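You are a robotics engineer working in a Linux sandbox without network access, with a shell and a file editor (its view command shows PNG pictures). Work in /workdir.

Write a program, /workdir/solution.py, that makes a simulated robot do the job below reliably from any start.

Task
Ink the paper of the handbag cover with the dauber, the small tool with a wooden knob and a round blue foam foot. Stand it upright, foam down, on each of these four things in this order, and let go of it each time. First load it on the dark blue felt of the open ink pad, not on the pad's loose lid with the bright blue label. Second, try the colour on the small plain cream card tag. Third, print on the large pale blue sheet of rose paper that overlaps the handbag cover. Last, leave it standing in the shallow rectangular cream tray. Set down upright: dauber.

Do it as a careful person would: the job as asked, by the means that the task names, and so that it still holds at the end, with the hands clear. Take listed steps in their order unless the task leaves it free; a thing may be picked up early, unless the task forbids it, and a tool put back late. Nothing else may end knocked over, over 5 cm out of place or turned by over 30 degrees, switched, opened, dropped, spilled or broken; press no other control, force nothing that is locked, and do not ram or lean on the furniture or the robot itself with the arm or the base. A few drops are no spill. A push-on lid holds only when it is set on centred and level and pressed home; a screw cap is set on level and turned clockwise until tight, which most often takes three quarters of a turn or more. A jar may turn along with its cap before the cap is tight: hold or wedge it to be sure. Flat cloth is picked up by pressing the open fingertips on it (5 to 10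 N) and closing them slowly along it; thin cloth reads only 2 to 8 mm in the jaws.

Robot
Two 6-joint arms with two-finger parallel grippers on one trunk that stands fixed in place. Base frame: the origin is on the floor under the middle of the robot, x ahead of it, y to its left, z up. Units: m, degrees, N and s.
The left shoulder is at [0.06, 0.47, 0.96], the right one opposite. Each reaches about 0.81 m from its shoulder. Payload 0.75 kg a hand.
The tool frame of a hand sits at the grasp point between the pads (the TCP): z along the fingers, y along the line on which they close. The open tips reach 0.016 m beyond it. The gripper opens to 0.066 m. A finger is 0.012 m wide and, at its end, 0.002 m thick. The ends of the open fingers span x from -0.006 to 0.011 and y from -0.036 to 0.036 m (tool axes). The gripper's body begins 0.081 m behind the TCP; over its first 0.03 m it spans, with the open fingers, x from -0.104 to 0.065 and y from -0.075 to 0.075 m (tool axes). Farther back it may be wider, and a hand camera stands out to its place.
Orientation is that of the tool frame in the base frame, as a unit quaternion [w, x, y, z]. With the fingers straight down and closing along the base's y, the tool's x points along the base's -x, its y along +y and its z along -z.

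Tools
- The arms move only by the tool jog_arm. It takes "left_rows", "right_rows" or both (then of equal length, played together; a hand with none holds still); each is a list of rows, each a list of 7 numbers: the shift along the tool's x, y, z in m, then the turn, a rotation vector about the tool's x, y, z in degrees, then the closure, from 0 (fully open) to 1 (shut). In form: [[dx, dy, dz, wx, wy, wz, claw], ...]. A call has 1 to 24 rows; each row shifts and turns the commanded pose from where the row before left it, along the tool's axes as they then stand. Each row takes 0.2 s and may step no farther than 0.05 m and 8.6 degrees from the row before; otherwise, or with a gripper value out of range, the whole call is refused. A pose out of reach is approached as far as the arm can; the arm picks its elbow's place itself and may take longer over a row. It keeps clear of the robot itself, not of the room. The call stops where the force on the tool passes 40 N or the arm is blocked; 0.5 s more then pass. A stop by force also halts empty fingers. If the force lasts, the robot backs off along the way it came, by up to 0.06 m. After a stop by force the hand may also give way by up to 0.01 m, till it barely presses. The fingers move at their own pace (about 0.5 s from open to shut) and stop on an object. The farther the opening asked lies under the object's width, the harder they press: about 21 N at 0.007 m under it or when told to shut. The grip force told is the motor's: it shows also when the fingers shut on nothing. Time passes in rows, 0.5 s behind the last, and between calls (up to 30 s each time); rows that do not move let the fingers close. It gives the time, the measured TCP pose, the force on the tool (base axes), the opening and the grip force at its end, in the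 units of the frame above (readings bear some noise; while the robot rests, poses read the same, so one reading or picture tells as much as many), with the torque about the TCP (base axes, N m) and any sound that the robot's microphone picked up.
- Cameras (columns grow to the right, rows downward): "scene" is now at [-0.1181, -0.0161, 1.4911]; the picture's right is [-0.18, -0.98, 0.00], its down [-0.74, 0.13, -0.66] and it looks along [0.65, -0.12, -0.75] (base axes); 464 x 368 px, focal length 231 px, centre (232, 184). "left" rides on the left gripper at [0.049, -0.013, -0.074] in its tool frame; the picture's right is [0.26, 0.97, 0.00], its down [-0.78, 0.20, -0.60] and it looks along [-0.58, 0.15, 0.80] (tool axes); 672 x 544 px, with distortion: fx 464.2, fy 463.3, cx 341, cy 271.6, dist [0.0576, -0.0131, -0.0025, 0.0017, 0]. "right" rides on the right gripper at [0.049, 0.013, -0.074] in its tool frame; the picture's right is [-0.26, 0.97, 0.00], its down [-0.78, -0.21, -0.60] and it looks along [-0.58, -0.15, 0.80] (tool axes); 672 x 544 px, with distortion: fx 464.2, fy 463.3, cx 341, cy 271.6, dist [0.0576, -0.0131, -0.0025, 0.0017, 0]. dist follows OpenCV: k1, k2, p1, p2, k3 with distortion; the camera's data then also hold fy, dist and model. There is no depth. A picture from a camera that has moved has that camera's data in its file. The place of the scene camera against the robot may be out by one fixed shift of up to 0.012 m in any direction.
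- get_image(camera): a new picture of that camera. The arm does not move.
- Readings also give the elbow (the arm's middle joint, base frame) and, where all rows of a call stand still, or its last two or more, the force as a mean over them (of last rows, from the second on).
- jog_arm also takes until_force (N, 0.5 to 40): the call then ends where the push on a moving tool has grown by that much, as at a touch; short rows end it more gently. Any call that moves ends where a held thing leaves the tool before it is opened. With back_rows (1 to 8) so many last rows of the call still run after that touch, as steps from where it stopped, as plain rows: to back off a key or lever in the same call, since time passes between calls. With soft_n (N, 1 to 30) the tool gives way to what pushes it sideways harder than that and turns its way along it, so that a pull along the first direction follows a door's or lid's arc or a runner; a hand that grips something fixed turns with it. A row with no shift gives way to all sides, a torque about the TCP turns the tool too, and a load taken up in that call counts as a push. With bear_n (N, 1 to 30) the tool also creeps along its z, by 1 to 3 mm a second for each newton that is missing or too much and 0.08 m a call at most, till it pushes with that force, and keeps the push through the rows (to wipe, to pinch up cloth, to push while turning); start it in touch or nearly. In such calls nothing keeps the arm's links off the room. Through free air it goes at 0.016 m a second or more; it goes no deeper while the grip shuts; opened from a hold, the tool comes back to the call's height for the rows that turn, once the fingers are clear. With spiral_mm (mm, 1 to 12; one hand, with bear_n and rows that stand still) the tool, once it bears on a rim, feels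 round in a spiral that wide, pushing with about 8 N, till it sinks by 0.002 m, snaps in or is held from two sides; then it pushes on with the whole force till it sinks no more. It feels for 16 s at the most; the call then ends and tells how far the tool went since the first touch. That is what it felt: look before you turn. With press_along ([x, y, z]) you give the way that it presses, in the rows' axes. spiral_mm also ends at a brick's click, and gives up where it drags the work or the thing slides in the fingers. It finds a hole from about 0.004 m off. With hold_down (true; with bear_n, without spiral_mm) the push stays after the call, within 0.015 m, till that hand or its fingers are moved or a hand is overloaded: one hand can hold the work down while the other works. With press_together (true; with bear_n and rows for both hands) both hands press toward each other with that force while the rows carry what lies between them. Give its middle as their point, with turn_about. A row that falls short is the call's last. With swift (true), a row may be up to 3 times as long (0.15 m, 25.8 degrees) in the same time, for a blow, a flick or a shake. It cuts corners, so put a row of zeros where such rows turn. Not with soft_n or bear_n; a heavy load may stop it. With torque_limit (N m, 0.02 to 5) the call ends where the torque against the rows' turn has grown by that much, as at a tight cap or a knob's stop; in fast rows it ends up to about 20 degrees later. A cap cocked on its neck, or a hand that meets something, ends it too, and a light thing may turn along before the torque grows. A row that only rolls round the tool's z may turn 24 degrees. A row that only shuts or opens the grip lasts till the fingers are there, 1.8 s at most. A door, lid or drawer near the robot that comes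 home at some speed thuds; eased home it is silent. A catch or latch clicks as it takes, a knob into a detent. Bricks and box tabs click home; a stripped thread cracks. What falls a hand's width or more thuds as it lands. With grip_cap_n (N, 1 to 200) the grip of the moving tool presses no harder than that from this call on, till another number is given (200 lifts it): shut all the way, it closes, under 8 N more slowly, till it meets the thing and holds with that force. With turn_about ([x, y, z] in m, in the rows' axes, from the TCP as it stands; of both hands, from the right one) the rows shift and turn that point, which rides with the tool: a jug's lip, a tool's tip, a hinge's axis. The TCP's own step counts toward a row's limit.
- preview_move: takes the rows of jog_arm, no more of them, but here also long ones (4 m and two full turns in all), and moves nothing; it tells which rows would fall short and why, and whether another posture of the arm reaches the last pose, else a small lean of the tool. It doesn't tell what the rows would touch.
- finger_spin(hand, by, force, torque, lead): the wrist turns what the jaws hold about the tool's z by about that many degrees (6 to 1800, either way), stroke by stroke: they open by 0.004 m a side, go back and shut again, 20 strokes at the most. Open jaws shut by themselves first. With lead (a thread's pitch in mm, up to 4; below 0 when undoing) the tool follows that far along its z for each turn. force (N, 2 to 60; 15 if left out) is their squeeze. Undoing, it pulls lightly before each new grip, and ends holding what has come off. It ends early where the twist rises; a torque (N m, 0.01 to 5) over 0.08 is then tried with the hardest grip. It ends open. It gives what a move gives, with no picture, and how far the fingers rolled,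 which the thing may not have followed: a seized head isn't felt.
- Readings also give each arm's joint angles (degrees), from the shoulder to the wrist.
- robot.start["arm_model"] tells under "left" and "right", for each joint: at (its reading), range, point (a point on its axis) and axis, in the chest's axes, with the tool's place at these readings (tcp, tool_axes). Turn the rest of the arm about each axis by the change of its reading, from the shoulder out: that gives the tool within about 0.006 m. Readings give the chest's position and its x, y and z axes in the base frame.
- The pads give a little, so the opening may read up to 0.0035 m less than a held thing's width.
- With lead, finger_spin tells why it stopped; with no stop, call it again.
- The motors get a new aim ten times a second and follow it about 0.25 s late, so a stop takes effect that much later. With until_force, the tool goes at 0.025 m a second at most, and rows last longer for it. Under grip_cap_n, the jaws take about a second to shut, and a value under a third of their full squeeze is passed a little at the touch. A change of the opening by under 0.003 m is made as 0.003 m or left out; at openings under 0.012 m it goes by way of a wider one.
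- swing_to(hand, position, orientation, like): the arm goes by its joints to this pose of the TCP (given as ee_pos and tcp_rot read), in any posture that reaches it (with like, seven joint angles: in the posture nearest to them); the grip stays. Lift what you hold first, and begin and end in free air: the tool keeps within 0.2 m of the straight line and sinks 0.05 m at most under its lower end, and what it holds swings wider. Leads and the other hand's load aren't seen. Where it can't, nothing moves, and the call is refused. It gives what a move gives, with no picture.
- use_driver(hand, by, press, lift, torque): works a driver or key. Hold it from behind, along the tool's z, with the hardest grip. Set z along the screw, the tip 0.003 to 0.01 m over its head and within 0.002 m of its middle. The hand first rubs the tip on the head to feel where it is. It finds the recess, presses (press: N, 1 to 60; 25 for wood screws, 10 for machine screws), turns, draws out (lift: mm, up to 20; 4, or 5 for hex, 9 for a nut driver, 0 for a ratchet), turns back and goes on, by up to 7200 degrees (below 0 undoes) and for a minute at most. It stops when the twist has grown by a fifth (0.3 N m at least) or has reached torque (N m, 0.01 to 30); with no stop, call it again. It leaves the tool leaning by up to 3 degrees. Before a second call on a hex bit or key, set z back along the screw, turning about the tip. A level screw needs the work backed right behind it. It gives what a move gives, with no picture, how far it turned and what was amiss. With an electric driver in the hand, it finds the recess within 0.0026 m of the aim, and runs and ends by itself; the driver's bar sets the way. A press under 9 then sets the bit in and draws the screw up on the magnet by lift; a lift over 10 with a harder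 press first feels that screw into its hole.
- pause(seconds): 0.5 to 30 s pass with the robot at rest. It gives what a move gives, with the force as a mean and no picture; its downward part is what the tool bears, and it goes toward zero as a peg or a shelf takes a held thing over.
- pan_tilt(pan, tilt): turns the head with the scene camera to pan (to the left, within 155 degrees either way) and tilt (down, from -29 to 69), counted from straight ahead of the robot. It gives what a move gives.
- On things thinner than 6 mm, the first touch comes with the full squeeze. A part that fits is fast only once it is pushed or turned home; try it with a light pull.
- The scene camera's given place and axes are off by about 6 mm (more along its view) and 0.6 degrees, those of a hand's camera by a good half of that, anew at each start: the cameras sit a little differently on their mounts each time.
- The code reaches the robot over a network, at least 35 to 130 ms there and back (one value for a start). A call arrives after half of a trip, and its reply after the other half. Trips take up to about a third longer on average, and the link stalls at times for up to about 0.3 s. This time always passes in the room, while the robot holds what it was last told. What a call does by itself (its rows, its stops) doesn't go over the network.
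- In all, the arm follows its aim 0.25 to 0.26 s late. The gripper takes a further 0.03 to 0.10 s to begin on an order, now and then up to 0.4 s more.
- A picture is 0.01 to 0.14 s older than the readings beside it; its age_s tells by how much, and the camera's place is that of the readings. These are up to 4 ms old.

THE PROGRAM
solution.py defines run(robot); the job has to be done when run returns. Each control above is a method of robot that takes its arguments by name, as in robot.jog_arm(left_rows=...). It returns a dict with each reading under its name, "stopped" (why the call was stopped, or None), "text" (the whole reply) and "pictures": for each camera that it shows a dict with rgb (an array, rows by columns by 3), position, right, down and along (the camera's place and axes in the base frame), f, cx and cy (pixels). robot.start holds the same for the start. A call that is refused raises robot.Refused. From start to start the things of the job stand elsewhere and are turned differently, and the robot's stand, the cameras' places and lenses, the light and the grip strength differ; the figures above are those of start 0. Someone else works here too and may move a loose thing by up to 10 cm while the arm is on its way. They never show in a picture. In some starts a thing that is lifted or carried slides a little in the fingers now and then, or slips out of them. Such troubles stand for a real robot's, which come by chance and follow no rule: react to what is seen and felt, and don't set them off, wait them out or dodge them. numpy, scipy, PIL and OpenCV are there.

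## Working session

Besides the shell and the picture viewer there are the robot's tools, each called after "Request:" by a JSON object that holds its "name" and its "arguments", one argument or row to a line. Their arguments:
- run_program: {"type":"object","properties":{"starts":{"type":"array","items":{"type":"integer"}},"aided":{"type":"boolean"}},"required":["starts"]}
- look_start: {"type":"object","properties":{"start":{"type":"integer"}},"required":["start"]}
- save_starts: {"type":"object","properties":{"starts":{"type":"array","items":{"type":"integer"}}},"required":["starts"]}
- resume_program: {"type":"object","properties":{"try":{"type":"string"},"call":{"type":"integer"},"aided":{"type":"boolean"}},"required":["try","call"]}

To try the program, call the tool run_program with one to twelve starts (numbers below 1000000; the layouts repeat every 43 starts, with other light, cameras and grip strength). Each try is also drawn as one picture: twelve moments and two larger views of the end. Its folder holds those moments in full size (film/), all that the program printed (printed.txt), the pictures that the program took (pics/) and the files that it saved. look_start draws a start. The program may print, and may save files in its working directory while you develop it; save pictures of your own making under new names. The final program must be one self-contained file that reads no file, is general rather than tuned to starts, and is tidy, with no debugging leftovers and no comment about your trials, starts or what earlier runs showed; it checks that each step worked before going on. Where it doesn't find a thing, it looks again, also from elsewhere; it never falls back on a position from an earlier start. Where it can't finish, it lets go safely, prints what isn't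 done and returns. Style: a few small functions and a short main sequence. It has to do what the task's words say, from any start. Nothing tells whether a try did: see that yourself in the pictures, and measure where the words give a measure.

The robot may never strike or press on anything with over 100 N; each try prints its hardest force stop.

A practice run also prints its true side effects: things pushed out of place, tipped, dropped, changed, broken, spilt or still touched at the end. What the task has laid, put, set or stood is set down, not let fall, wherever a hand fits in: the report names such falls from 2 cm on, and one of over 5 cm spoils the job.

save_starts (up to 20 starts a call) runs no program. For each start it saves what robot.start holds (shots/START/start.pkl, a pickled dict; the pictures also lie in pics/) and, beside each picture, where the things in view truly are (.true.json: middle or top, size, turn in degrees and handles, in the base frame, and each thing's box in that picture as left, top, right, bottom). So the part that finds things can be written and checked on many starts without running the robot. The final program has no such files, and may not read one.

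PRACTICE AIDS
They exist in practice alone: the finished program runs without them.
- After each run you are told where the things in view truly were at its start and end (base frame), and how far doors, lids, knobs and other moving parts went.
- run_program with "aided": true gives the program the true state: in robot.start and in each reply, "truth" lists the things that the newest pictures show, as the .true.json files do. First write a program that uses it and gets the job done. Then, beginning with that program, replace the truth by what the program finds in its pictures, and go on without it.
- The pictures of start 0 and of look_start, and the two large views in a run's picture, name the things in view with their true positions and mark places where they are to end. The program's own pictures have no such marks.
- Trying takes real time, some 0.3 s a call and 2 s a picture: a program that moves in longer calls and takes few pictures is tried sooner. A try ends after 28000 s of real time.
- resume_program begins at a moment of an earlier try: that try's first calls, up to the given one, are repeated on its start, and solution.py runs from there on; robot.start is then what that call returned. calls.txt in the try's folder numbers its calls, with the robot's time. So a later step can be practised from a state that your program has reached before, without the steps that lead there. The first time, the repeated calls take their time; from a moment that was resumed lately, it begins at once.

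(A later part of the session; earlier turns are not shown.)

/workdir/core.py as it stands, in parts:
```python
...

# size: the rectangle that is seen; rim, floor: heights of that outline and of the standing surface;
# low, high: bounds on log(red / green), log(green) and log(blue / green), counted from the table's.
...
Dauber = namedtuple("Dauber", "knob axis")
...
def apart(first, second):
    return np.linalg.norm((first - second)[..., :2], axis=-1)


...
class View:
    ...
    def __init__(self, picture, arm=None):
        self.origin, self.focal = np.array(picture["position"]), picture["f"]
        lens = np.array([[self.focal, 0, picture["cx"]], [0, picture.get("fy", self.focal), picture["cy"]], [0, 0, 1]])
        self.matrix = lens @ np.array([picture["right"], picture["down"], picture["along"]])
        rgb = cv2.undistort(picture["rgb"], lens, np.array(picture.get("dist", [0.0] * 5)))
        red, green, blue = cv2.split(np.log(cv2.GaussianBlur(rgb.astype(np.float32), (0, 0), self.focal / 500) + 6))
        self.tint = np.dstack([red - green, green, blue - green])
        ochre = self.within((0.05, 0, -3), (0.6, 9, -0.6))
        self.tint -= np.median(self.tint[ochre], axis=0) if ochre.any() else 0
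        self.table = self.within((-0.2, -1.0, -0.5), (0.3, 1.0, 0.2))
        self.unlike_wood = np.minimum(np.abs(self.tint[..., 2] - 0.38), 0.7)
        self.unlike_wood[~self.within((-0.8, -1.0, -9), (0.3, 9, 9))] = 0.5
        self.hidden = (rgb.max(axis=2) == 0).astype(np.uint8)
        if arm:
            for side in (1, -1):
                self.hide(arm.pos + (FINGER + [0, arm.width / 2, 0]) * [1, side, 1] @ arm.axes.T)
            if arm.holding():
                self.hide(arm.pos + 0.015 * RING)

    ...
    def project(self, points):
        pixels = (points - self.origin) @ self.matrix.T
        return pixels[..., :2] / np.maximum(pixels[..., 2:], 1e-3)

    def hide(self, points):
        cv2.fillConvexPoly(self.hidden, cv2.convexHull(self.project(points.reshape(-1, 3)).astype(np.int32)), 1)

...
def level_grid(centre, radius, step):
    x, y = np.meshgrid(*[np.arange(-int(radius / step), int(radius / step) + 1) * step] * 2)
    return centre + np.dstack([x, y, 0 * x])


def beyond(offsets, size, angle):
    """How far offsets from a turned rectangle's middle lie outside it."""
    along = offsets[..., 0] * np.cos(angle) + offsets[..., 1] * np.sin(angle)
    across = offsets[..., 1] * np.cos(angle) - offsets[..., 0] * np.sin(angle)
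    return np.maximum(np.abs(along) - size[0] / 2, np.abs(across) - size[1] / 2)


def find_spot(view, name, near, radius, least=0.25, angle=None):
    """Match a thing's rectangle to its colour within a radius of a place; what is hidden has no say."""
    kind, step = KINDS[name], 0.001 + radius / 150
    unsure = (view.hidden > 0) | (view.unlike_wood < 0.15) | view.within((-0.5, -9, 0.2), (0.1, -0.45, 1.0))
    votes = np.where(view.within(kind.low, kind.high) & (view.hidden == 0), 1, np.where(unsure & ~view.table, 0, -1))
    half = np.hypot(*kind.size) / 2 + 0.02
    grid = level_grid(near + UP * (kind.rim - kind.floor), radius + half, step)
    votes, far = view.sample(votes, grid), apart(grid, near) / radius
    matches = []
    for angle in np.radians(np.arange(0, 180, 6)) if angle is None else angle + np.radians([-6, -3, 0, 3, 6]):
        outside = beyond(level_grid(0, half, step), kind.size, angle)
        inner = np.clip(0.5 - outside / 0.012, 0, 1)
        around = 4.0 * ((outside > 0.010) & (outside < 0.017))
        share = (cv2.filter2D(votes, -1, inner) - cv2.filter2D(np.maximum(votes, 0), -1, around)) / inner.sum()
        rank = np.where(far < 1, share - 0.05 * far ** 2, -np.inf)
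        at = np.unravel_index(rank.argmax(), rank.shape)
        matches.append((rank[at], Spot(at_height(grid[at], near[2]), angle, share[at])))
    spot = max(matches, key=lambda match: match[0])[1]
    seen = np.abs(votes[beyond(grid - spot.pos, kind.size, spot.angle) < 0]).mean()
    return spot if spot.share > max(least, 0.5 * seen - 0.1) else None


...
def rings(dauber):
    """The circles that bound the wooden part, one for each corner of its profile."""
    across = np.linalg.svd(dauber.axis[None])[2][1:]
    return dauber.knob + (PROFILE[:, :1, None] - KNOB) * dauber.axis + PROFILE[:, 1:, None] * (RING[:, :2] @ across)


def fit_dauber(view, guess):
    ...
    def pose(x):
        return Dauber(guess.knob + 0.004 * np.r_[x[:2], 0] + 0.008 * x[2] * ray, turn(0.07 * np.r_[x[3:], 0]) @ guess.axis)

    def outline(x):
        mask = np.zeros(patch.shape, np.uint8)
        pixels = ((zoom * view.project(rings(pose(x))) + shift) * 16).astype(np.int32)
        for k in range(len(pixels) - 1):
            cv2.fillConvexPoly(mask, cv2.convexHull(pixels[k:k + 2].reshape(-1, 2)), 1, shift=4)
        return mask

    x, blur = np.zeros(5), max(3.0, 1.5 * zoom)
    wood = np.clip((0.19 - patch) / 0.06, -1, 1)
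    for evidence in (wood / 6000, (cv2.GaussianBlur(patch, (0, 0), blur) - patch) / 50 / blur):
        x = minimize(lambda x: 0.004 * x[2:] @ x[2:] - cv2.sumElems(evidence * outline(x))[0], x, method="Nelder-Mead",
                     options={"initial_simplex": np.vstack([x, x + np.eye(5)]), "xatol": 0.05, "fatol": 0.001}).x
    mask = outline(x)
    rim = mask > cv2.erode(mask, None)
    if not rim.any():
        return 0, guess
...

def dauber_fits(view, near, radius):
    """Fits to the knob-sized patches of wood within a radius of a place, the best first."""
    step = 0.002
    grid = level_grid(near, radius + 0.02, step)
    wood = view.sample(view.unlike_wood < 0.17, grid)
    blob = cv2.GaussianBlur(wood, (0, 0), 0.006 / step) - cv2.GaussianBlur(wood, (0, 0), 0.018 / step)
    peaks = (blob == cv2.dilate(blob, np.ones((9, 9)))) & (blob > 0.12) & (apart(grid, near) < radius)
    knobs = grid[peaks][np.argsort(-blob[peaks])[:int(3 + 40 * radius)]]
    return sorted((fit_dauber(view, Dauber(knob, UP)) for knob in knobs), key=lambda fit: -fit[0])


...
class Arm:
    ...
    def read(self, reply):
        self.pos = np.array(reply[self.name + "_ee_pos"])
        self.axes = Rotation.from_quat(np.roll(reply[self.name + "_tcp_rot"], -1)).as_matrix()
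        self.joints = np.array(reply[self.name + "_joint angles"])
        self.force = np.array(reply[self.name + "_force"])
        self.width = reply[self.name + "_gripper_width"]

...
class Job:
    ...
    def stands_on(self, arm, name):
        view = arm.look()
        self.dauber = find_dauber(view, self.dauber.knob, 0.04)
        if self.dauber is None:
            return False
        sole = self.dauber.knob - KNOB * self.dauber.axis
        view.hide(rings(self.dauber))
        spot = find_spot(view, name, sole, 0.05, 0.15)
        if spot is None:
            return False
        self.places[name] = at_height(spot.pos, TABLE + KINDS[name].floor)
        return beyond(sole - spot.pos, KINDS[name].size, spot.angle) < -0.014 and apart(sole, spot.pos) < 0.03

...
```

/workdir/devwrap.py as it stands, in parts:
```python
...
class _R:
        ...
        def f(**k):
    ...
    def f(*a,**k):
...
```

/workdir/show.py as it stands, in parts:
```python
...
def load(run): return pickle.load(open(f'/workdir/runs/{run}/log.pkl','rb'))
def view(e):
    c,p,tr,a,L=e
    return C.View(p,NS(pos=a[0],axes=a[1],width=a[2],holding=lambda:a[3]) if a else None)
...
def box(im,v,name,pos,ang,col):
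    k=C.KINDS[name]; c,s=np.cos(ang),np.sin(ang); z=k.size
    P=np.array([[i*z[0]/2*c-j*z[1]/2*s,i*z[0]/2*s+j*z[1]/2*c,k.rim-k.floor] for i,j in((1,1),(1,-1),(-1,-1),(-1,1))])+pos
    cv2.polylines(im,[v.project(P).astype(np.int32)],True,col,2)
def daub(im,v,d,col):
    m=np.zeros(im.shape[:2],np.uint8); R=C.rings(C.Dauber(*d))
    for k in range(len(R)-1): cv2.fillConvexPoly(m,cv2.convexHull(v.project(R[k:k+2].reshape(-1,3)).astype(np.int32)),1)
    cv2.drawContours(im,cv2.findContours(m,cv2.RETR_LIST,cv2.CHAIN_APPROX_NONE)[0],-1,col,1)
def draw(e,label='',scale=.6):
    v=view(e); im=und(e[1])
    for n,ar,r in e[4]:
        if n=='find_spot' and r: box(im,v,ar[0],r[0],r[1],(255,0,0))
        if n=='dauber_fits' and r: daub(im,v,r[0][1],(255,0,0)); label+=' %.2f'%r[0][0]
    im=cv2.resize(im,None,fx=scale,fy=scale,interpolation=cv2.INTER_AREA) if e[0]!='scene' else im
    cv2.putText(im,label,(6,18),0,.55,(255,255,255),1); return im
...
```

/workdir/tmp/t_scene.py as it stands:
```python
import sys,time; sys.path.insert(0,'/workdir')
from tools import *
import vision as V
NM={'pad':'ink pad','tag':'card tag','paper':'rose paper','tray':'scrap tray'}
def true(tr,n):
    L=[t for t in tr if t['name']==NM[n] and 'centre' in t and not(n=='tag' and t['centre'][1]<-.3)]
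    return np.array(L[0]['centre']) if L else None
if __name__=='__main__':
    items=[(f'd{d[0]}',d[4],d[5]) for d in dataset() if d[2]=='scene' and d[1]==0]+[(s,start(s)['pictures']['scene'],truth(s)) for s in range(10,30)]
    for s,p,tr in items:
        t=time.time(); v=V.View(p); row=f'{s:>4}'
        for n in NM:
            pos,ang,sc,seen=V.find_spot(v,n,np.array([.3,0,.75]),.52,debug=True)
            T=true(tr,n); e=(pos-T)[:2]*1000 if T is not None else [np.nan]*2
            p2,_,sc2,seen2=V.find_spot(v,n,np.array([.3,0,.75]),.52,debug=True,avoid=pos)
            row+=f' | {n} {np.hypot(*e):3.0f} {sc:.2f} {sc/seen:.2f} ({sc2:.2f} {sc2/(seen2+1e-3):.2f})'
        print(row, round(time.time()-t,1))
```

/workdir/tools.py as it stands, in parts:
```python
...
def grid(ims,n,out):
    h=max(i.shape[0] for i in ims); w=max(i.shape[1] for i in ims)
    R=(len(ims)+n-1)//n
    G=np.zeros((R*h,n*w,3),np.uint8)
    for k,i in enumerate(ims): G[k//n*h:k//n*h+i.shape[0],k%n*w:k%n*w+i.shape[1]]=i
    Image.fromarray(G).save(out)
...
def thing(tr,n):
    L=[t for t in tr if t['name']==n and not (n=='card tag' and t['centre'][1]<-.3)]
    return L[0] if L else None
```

View /workdir/tmp/a.png

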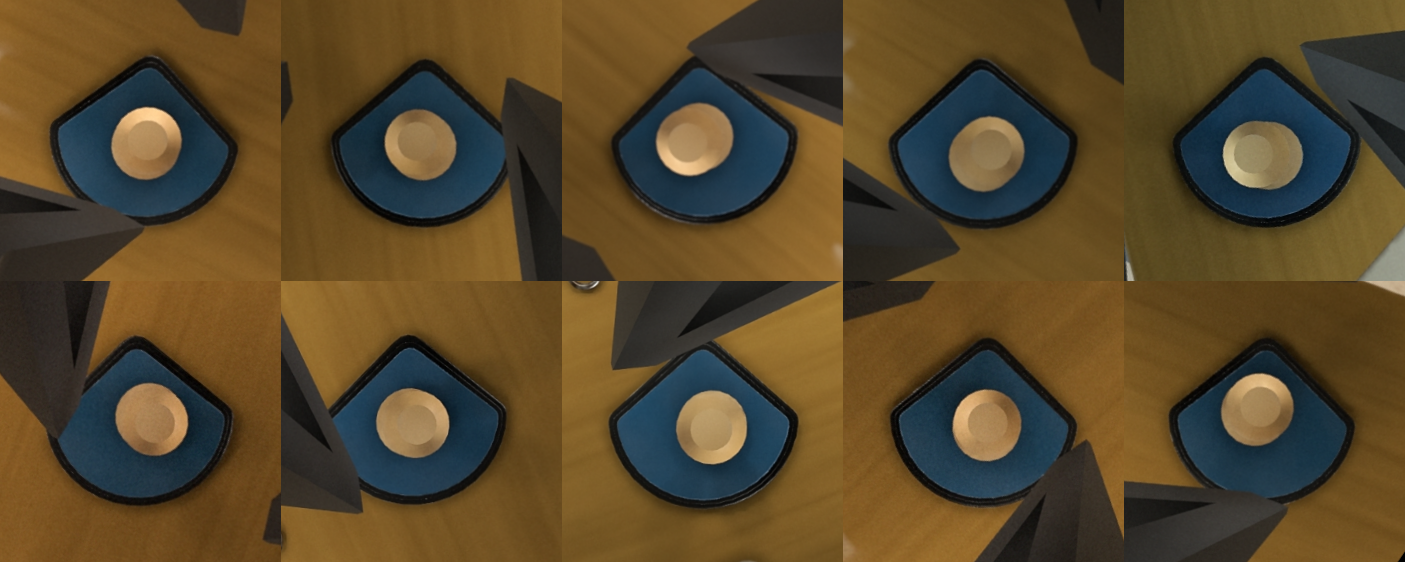

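```bash
cd /workdir; python - <<'E'
s=open('core.py').read()
def rep(a,b):
    global s
    assert s.count(a)>=1,a
    s=s.replace(a,b)
a=s.index('# size: the rectangle'); b=s.index('Spot = ')
s=s[:a]+'''# sides: the outline, as its distance from the middle (mm) in eight directions;
# rim, floor: the heights of that outline and of the standing surface;
# low, high: bounds on log(red / green), log(green) and log(blue / green), counted from the table's.
Kind = namedtuple("Kind", "sides rim floor low high")
KINDS = {
    "pad": Kind((44, 41, 39, 41, 44, 33, 39, 33), 0.012, 0.012, (-2.0, -1.5, 0.80), (-0.52, -0.03, 2.0)),
    "tag": Kind((45, 49, 25, 49) * 2, 0.000, 0.000, (-0.32, -0.45, 0.46), (-0.08, 0.85, 0.78)),
    "paper": Kind((105, 126, 74, 126) * 2, 0.001, 0.001, (-0.62, -0.25, 0.66), (-0.20, 2.00, 1.15)),
    "tray": Kind((65, 72, 45, 72) * 2, 0.025, 0.003, (-0.36, -0.65, 0.46), (-0.08, 2.00, 0.85)),
}
'''+s[b:]
a=s.index('def beyond('); b=s.index('def find_spot')
s=s[:a]+'''def beyond(offsets, kind, angle):
    """How far offsets from a turned thing's middle lie outside its outline."""
    normals = angle + np.radians(np.arange(0, 360, 45))
    return (offsets[..., :2] @ [np.cos(normals), np.sin(normals)] - np.array(kind.sides) / 1000).max(axis=-1)


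'''+s[b:]
rep('np.hypot(*kind.size) / 2 + 0.02','max(kind.sides) / 1000 + 0.022')
rep('kind.size, ','kind, '); rep('KINDS[name].size, ','KINDS[name], ')
rep("np.radians(np.arange(0, 180, 6)) if angle is None else angle + np.radians([-6, -3, 0, 3, 6])","np.radians(np.arange(0, 360, 8)) if angle is None else angle + np.radians(np.arange(-8, 9, 4))")
rep("Match a thing's rectangle","Match a thing's outline")
a=s.index('    x, blur = np.zeros(5)'); b=s.index('def dauber_fits')
s=s[:a]+'''    def climb(x, evidence):
        return minimize(lambda x: 0.004 * x[2:] @ x[2:] - cv2.sumElems(evidence * outline(x))[0], x, method="Nelder-Mead",
                        options={"initial_simplex": np.vstack([x, x + np.eye(5)]), "xatol": 0.05, "fatol": 0.001}).x

    def edges(width):
        return (cv2.GaussianBlur(patch, (0, 0), width) - patch) / 50 / width

    def quality(x):
        mask = outline(x)
        rim = mask > cv2.erode(mask, None)
        if not rim.any():
            return 0
        outward = -np.array(np.gradient(cv2.GaussianBlur(mask.astype(np.float32), (0, 0), 2)))[:, rim]
        rise = np.array(np.gradient(cv2.GaussianBlur(patch, (0, 0), blur / 3)))[:, rim]
        crisp = np.clip((rise * outward).sum(axis=0) / (np.hypot(*outward) + 1e-6) * blur / 0.1, 0, 1)
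        return crisp.mean() * (patch[mask > 0] < 0.19).mean() - 0.01 * x[2:] @ x[2:]

    blur = max(3.0, 1.5 * zoom)
    area = np.clip((0.19 - patch) / 0.06, -1, 1) / 6000
    x = max((climb(climb(np.zeros(5), rough), edges(blur)) for rough in (area, edges(2 * blur))), key=quality)
    return quality(x), pose(x)


'''+s[b:]
open('core.py','w').write(s)
s=open('show.py').read()
a=s.index('    k=C.KINDS[name]'); b=s.index('def daub')
s=s[:a]+'''    k=C.KINDS[name]; g=C.level_grid(0,.15,.001); P=g[C.beyond(g,k,ang)<0]+pos+C.UP*(k.rim-k.floor)
    cv2.polylines(im,[cv2.convexHull(v.project(P).astype(np.int32))],True,col,2)
'''+s[b:]
open('show.py','w').write(s)
E
cat > tmp/replay_d.py <<'E'
import sys,glob,time; sys.path.insert(0,'/workdir')
import numpy as np, core as C, show
from tools import thing,grid
rows=[];ims=[]
for d in sorted(glob.glob('/workdir/runs/'+sys.argv[1])):
    run=d.split('/')[-1]
    for i,e in enumerate(show.load(run)):
        for n,ar,r in e[4]:
            if n!='dauber_fits' or not e[2]: continue
            t=thing(e[2],'ink dauber'); v=show.view(e); t0=time.time()
            F=C.dauber_fits(v,*ar); dt=time.time()-t0
            T=np.array(t['centre'])+[0,0,.02] if t and t['tilt']<10 else np.zeros(3)
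            good=[f for f in F if C.apart(f[1].knob,T)<.03]; bad=[f[0] for f in F if C.apart(f[1].knob,T)>=.03]
            q=good[0][0] if good else 0
            if e[0]=='scene':
                if q<=max(bad+[0]): print('scene rank',run,i,q,max(bad))
                continue
            rows.append((q if T.any() and C.apart(T,ar[0])<ar[1] else np.nan,max(bad+[0]),dt))
            if rows[-1][0]<.8 or rows[-1][1]>.5:
                print(run,i,np.round(rows[-1],2)); e=list(e); e[4]=[(n,ar,[(f[0],tuple(f[1])) for f in (good if rows[-1][1]<=.5 else [f for f in F if f[0]==max(bad)])])]; ims.append(show.draw(e,f'{run} {i}'))
print(np.round(np.nanpercentile(rows,[0,5,50,95,100],axis=0),2))
if ims: grid(ims[:16],4,'/workdir/tmp/a.png')
E
python tmp/replay_d.py '010_*'
```

```text
010_start11 24 [0.76 0.19 0.23]
010_start13 33 [0.79 0.   0.13]
010_start15 2 [0.86 0.6  0.63]
010_start16 3 [0.91 0.54 0.3 ]
010_start16 4 [0.98 0.57 0.34]
010_start17 3 [0.87 0.52 0.36]
010_start6 24 [0.78 0.01 0.25]
[[0.76 0.   0.04]
 [0.86 0.   0.04]
 [0.93 0.01 0.12]
 [0.98 0.5  0.57]
 [0.99 0.6  0.68]]
```

View /workdir/tmp/a.png

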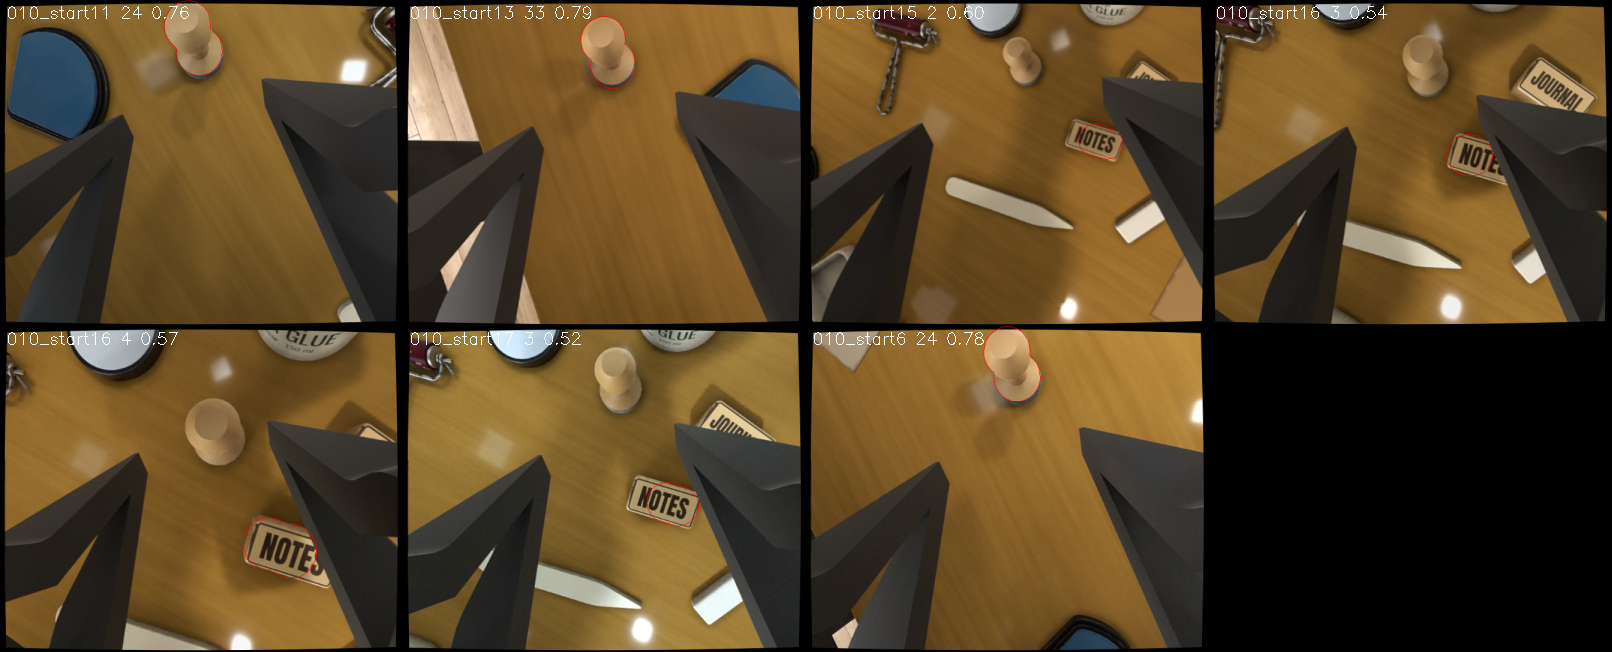

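```bash
cd /workdir; sed -i 's/self.within((-0.8, -1.0, -9), (0.3, 9, 9))/self.within((-0.8, -0.55, -9), (0.3, 9, 9))/' core.py; python tmp/replay_d.py '010_*' | tail -9; cat > tmp/replay_s.py <<'E'
import sys,glob,time; sys.path.insert(0,'/workdir'); sys.path.insert(0,'/workdir/tmp')
import numpy as np, core as C, show
from tools import thing,grid
from t_scene import true
R={};ims=[]
for d in sorted(glob.glob('/workdir/runs/'+sys.argv[1])):
    run=d.split('/')[-1]; prev=None;k=0
    for i,e in enumerate(show.load(run)):
        for n,ar,r in e[4]:
            if n!='find_spot' or not e[2] or e[0]=='scene': continue
            name=ar[0]; v=show.view(e); ar=list(ar)
            if not e[3][3]:
                D=[x for x in e[4] if x[0]=='dauber_fits'][0][2][0][1]; v.hide(C.rings(C.Dauber(*D))); kind='check'; foot=ar[1]
            else:
                k=0 if ar[2]>.1 else k+1; kind=['behind','over','near'][min(k,2)]; foot=e[3][0]
                if k and prev: ar[1]=prev.pos; ar[4]=prev.angle
            s=C.find_spot(v,*ar); prev=s
            T=true(e[2],name); D=thing(e[2],'ink dauber')
            if T is None or D is None: continue
            err=np.hypot(*((s.pos-foot)-(T-D['centre']))[:2])*1000 if s else 99
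            R.setdefault((name,kind),[]).append('%2.0f/%.2f'%(err,s.share if s else 0))
            if err>11:
                e=list(e); e[4]=[(n,ar,s)]; ims.append(show.draw(e,f'{run} {i} {kind} {err:.0f}'))
for name in C.KINDS:
    for kind in('behind','over','near','check'): print(name,kind.ljust(6),' '.join(R.get((name,kind),[])))
if ims: grid(ims[:16],4,'/workdir/tmp/a.png')
E
python tmp/replay_s.py '010_*'
```

```text
010_start11 24 [0.77 0.19 0.25]
010_start13 33 [0.76 0.   0.12]
010_start15 2 [0.91 0.52 0.5 ]
010_start6 24 [0.76 0.   0.23]
[[0.76 0.   0.04]
 [0.83 0.   0.05]
 [0.93 0.   0.11]
 [0.98 0.45 0.45]
 [0.99 0.52 0.53]]Traceback (most recent call last):
  File "/workdir/tmp/replay_s.py", line 13, in <module>
    D=[x for x in e[4] if x[0]=='dauber_fits'][0][2][0][1]; v.hide(C.rings(C.Dauber(*D))); kind='check'; foot=ar[1]
      ~~~~~~~~~~~~~~~~~~~~~~~~~~~~~~~~~~~~~~~~^^^
IndexError: list index out of range
```

View /workdir/tmp/a.png

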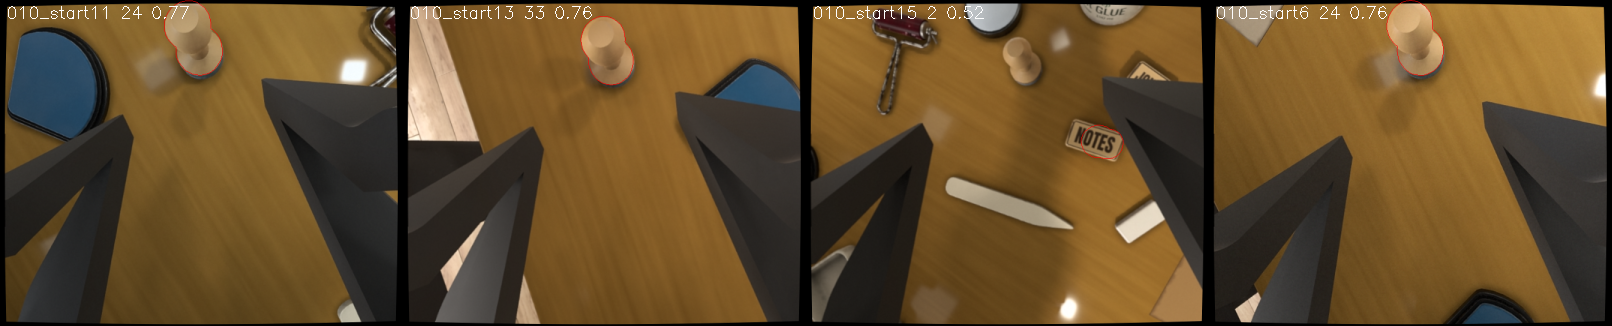

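```bash
cd /workdir; grep -n "None\|>> locate \|False" runs/010_start*/out.txt | cut -c1-150 | head -20; sed -i "s/            if not e\[3\]\[3\]:/            if not e[3][3] and ar[2]>.1: continue\n            if not e[3][3]:/" tmp/replay_s.py; python tmp/replay_s.py '010_*'
```

```text
runs/010_start13/out.txt:9:  11.8    find_spot  pad (300 0 762) 0.520 -> None
runs/010_start13/out.txt:14:  11.8 >> locate  pad
runs/010_start13/out.txt:17:  11.8    find_spot  pad (300 0 762) 0.520 -> None
runs/010_start13/out.txt:21:  16.0    find_spot  pad (330 -450 762) 0.200 0.500 -> None
runs/010_start13/out.txt:25:  19.2    find_spot  pad (500 -450 762) 0.200 0.500 -> None
runs/010_start13/out.txt:29:  22.2    find_spot  pad (660 -450 762) 0.200 0.500 -> None
runs/010_start13/out.txt:33:  26.9    find_spot  pad (330 -270 762) 0.200 0.500 -> None
runs/010_start13/out.txt:37:  30.2    find_spot  pad (500 -270 762) 0.200 0.500 -> None
runs/010_start13/out.txt:41:  33.2    find_spot  pad (660 -270 762) 0.200 0.500 -> None
runs/010_start13/out.txt:45:  37.3    find_spot  pad (330 -90 762) 0.200 0.500 -> None
runs/010_start14/out.txt:45:  35.2    find_spot  pad (410 34 762) 0.015 -1 0.942 -> None
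runs/010_start15/out.txt:45:  35.6    find_spot  pad (409 21 762) 0.015 -1 1.780 -> None
runs/010_start16/out.txt:45:  34.3    find_spot  pad (384 -52 762) 0.015 -1 1.100 -> None
pad behind  1/0.49  2/0.57  5/0.45 11/0.47  9/0.43  1/0.43  1/0.59  3/0.48
pad over    3/0.07  1/0.12  4/0.09  6/-0.02  9/0.06  1/0.08  1/0.11  2/0.09
pad near    3/0.07  3/0.14  3/0.04  9/0.02  0/0.09  1/0.10  3/0.11
pad check   4/0.43  3/0.43  5/0.43  4/0.44  3/0.43
tag behind  4/0.67  2/0.66  2/0.80 10/0.42  4/0.64
tag over    3/0.06  1/0.01  5/0.05  5/0.06  2/-0.01
tag near    2/0.12  2/0.05  6/0.03  4/0.08  2/-0.02
tag check   1/0.54  2/0.56  3/0.51  3/0.48  2/0.53
paper behind 13/0.44  1/0.42 13/0.45 15/0.37  1/0.42
paper over    9/0.30  4/0.25 20/0.19 11/0.25  4/0.27
paper near    9/0.29  3/0.28 28/0.27 10/0.26  3/0.29
paper check  11/0.61  8/0.61  9/0.60  9/0.63  5/0.60
tray behind  2/0.47  4/0.73  7/0.37
tray over    4/0.23  2/0.09  8/0.13
tray near    3/0.25  2/0.19  8/0.19
tray check   2/0.70  4/0.74 10/0.59
```

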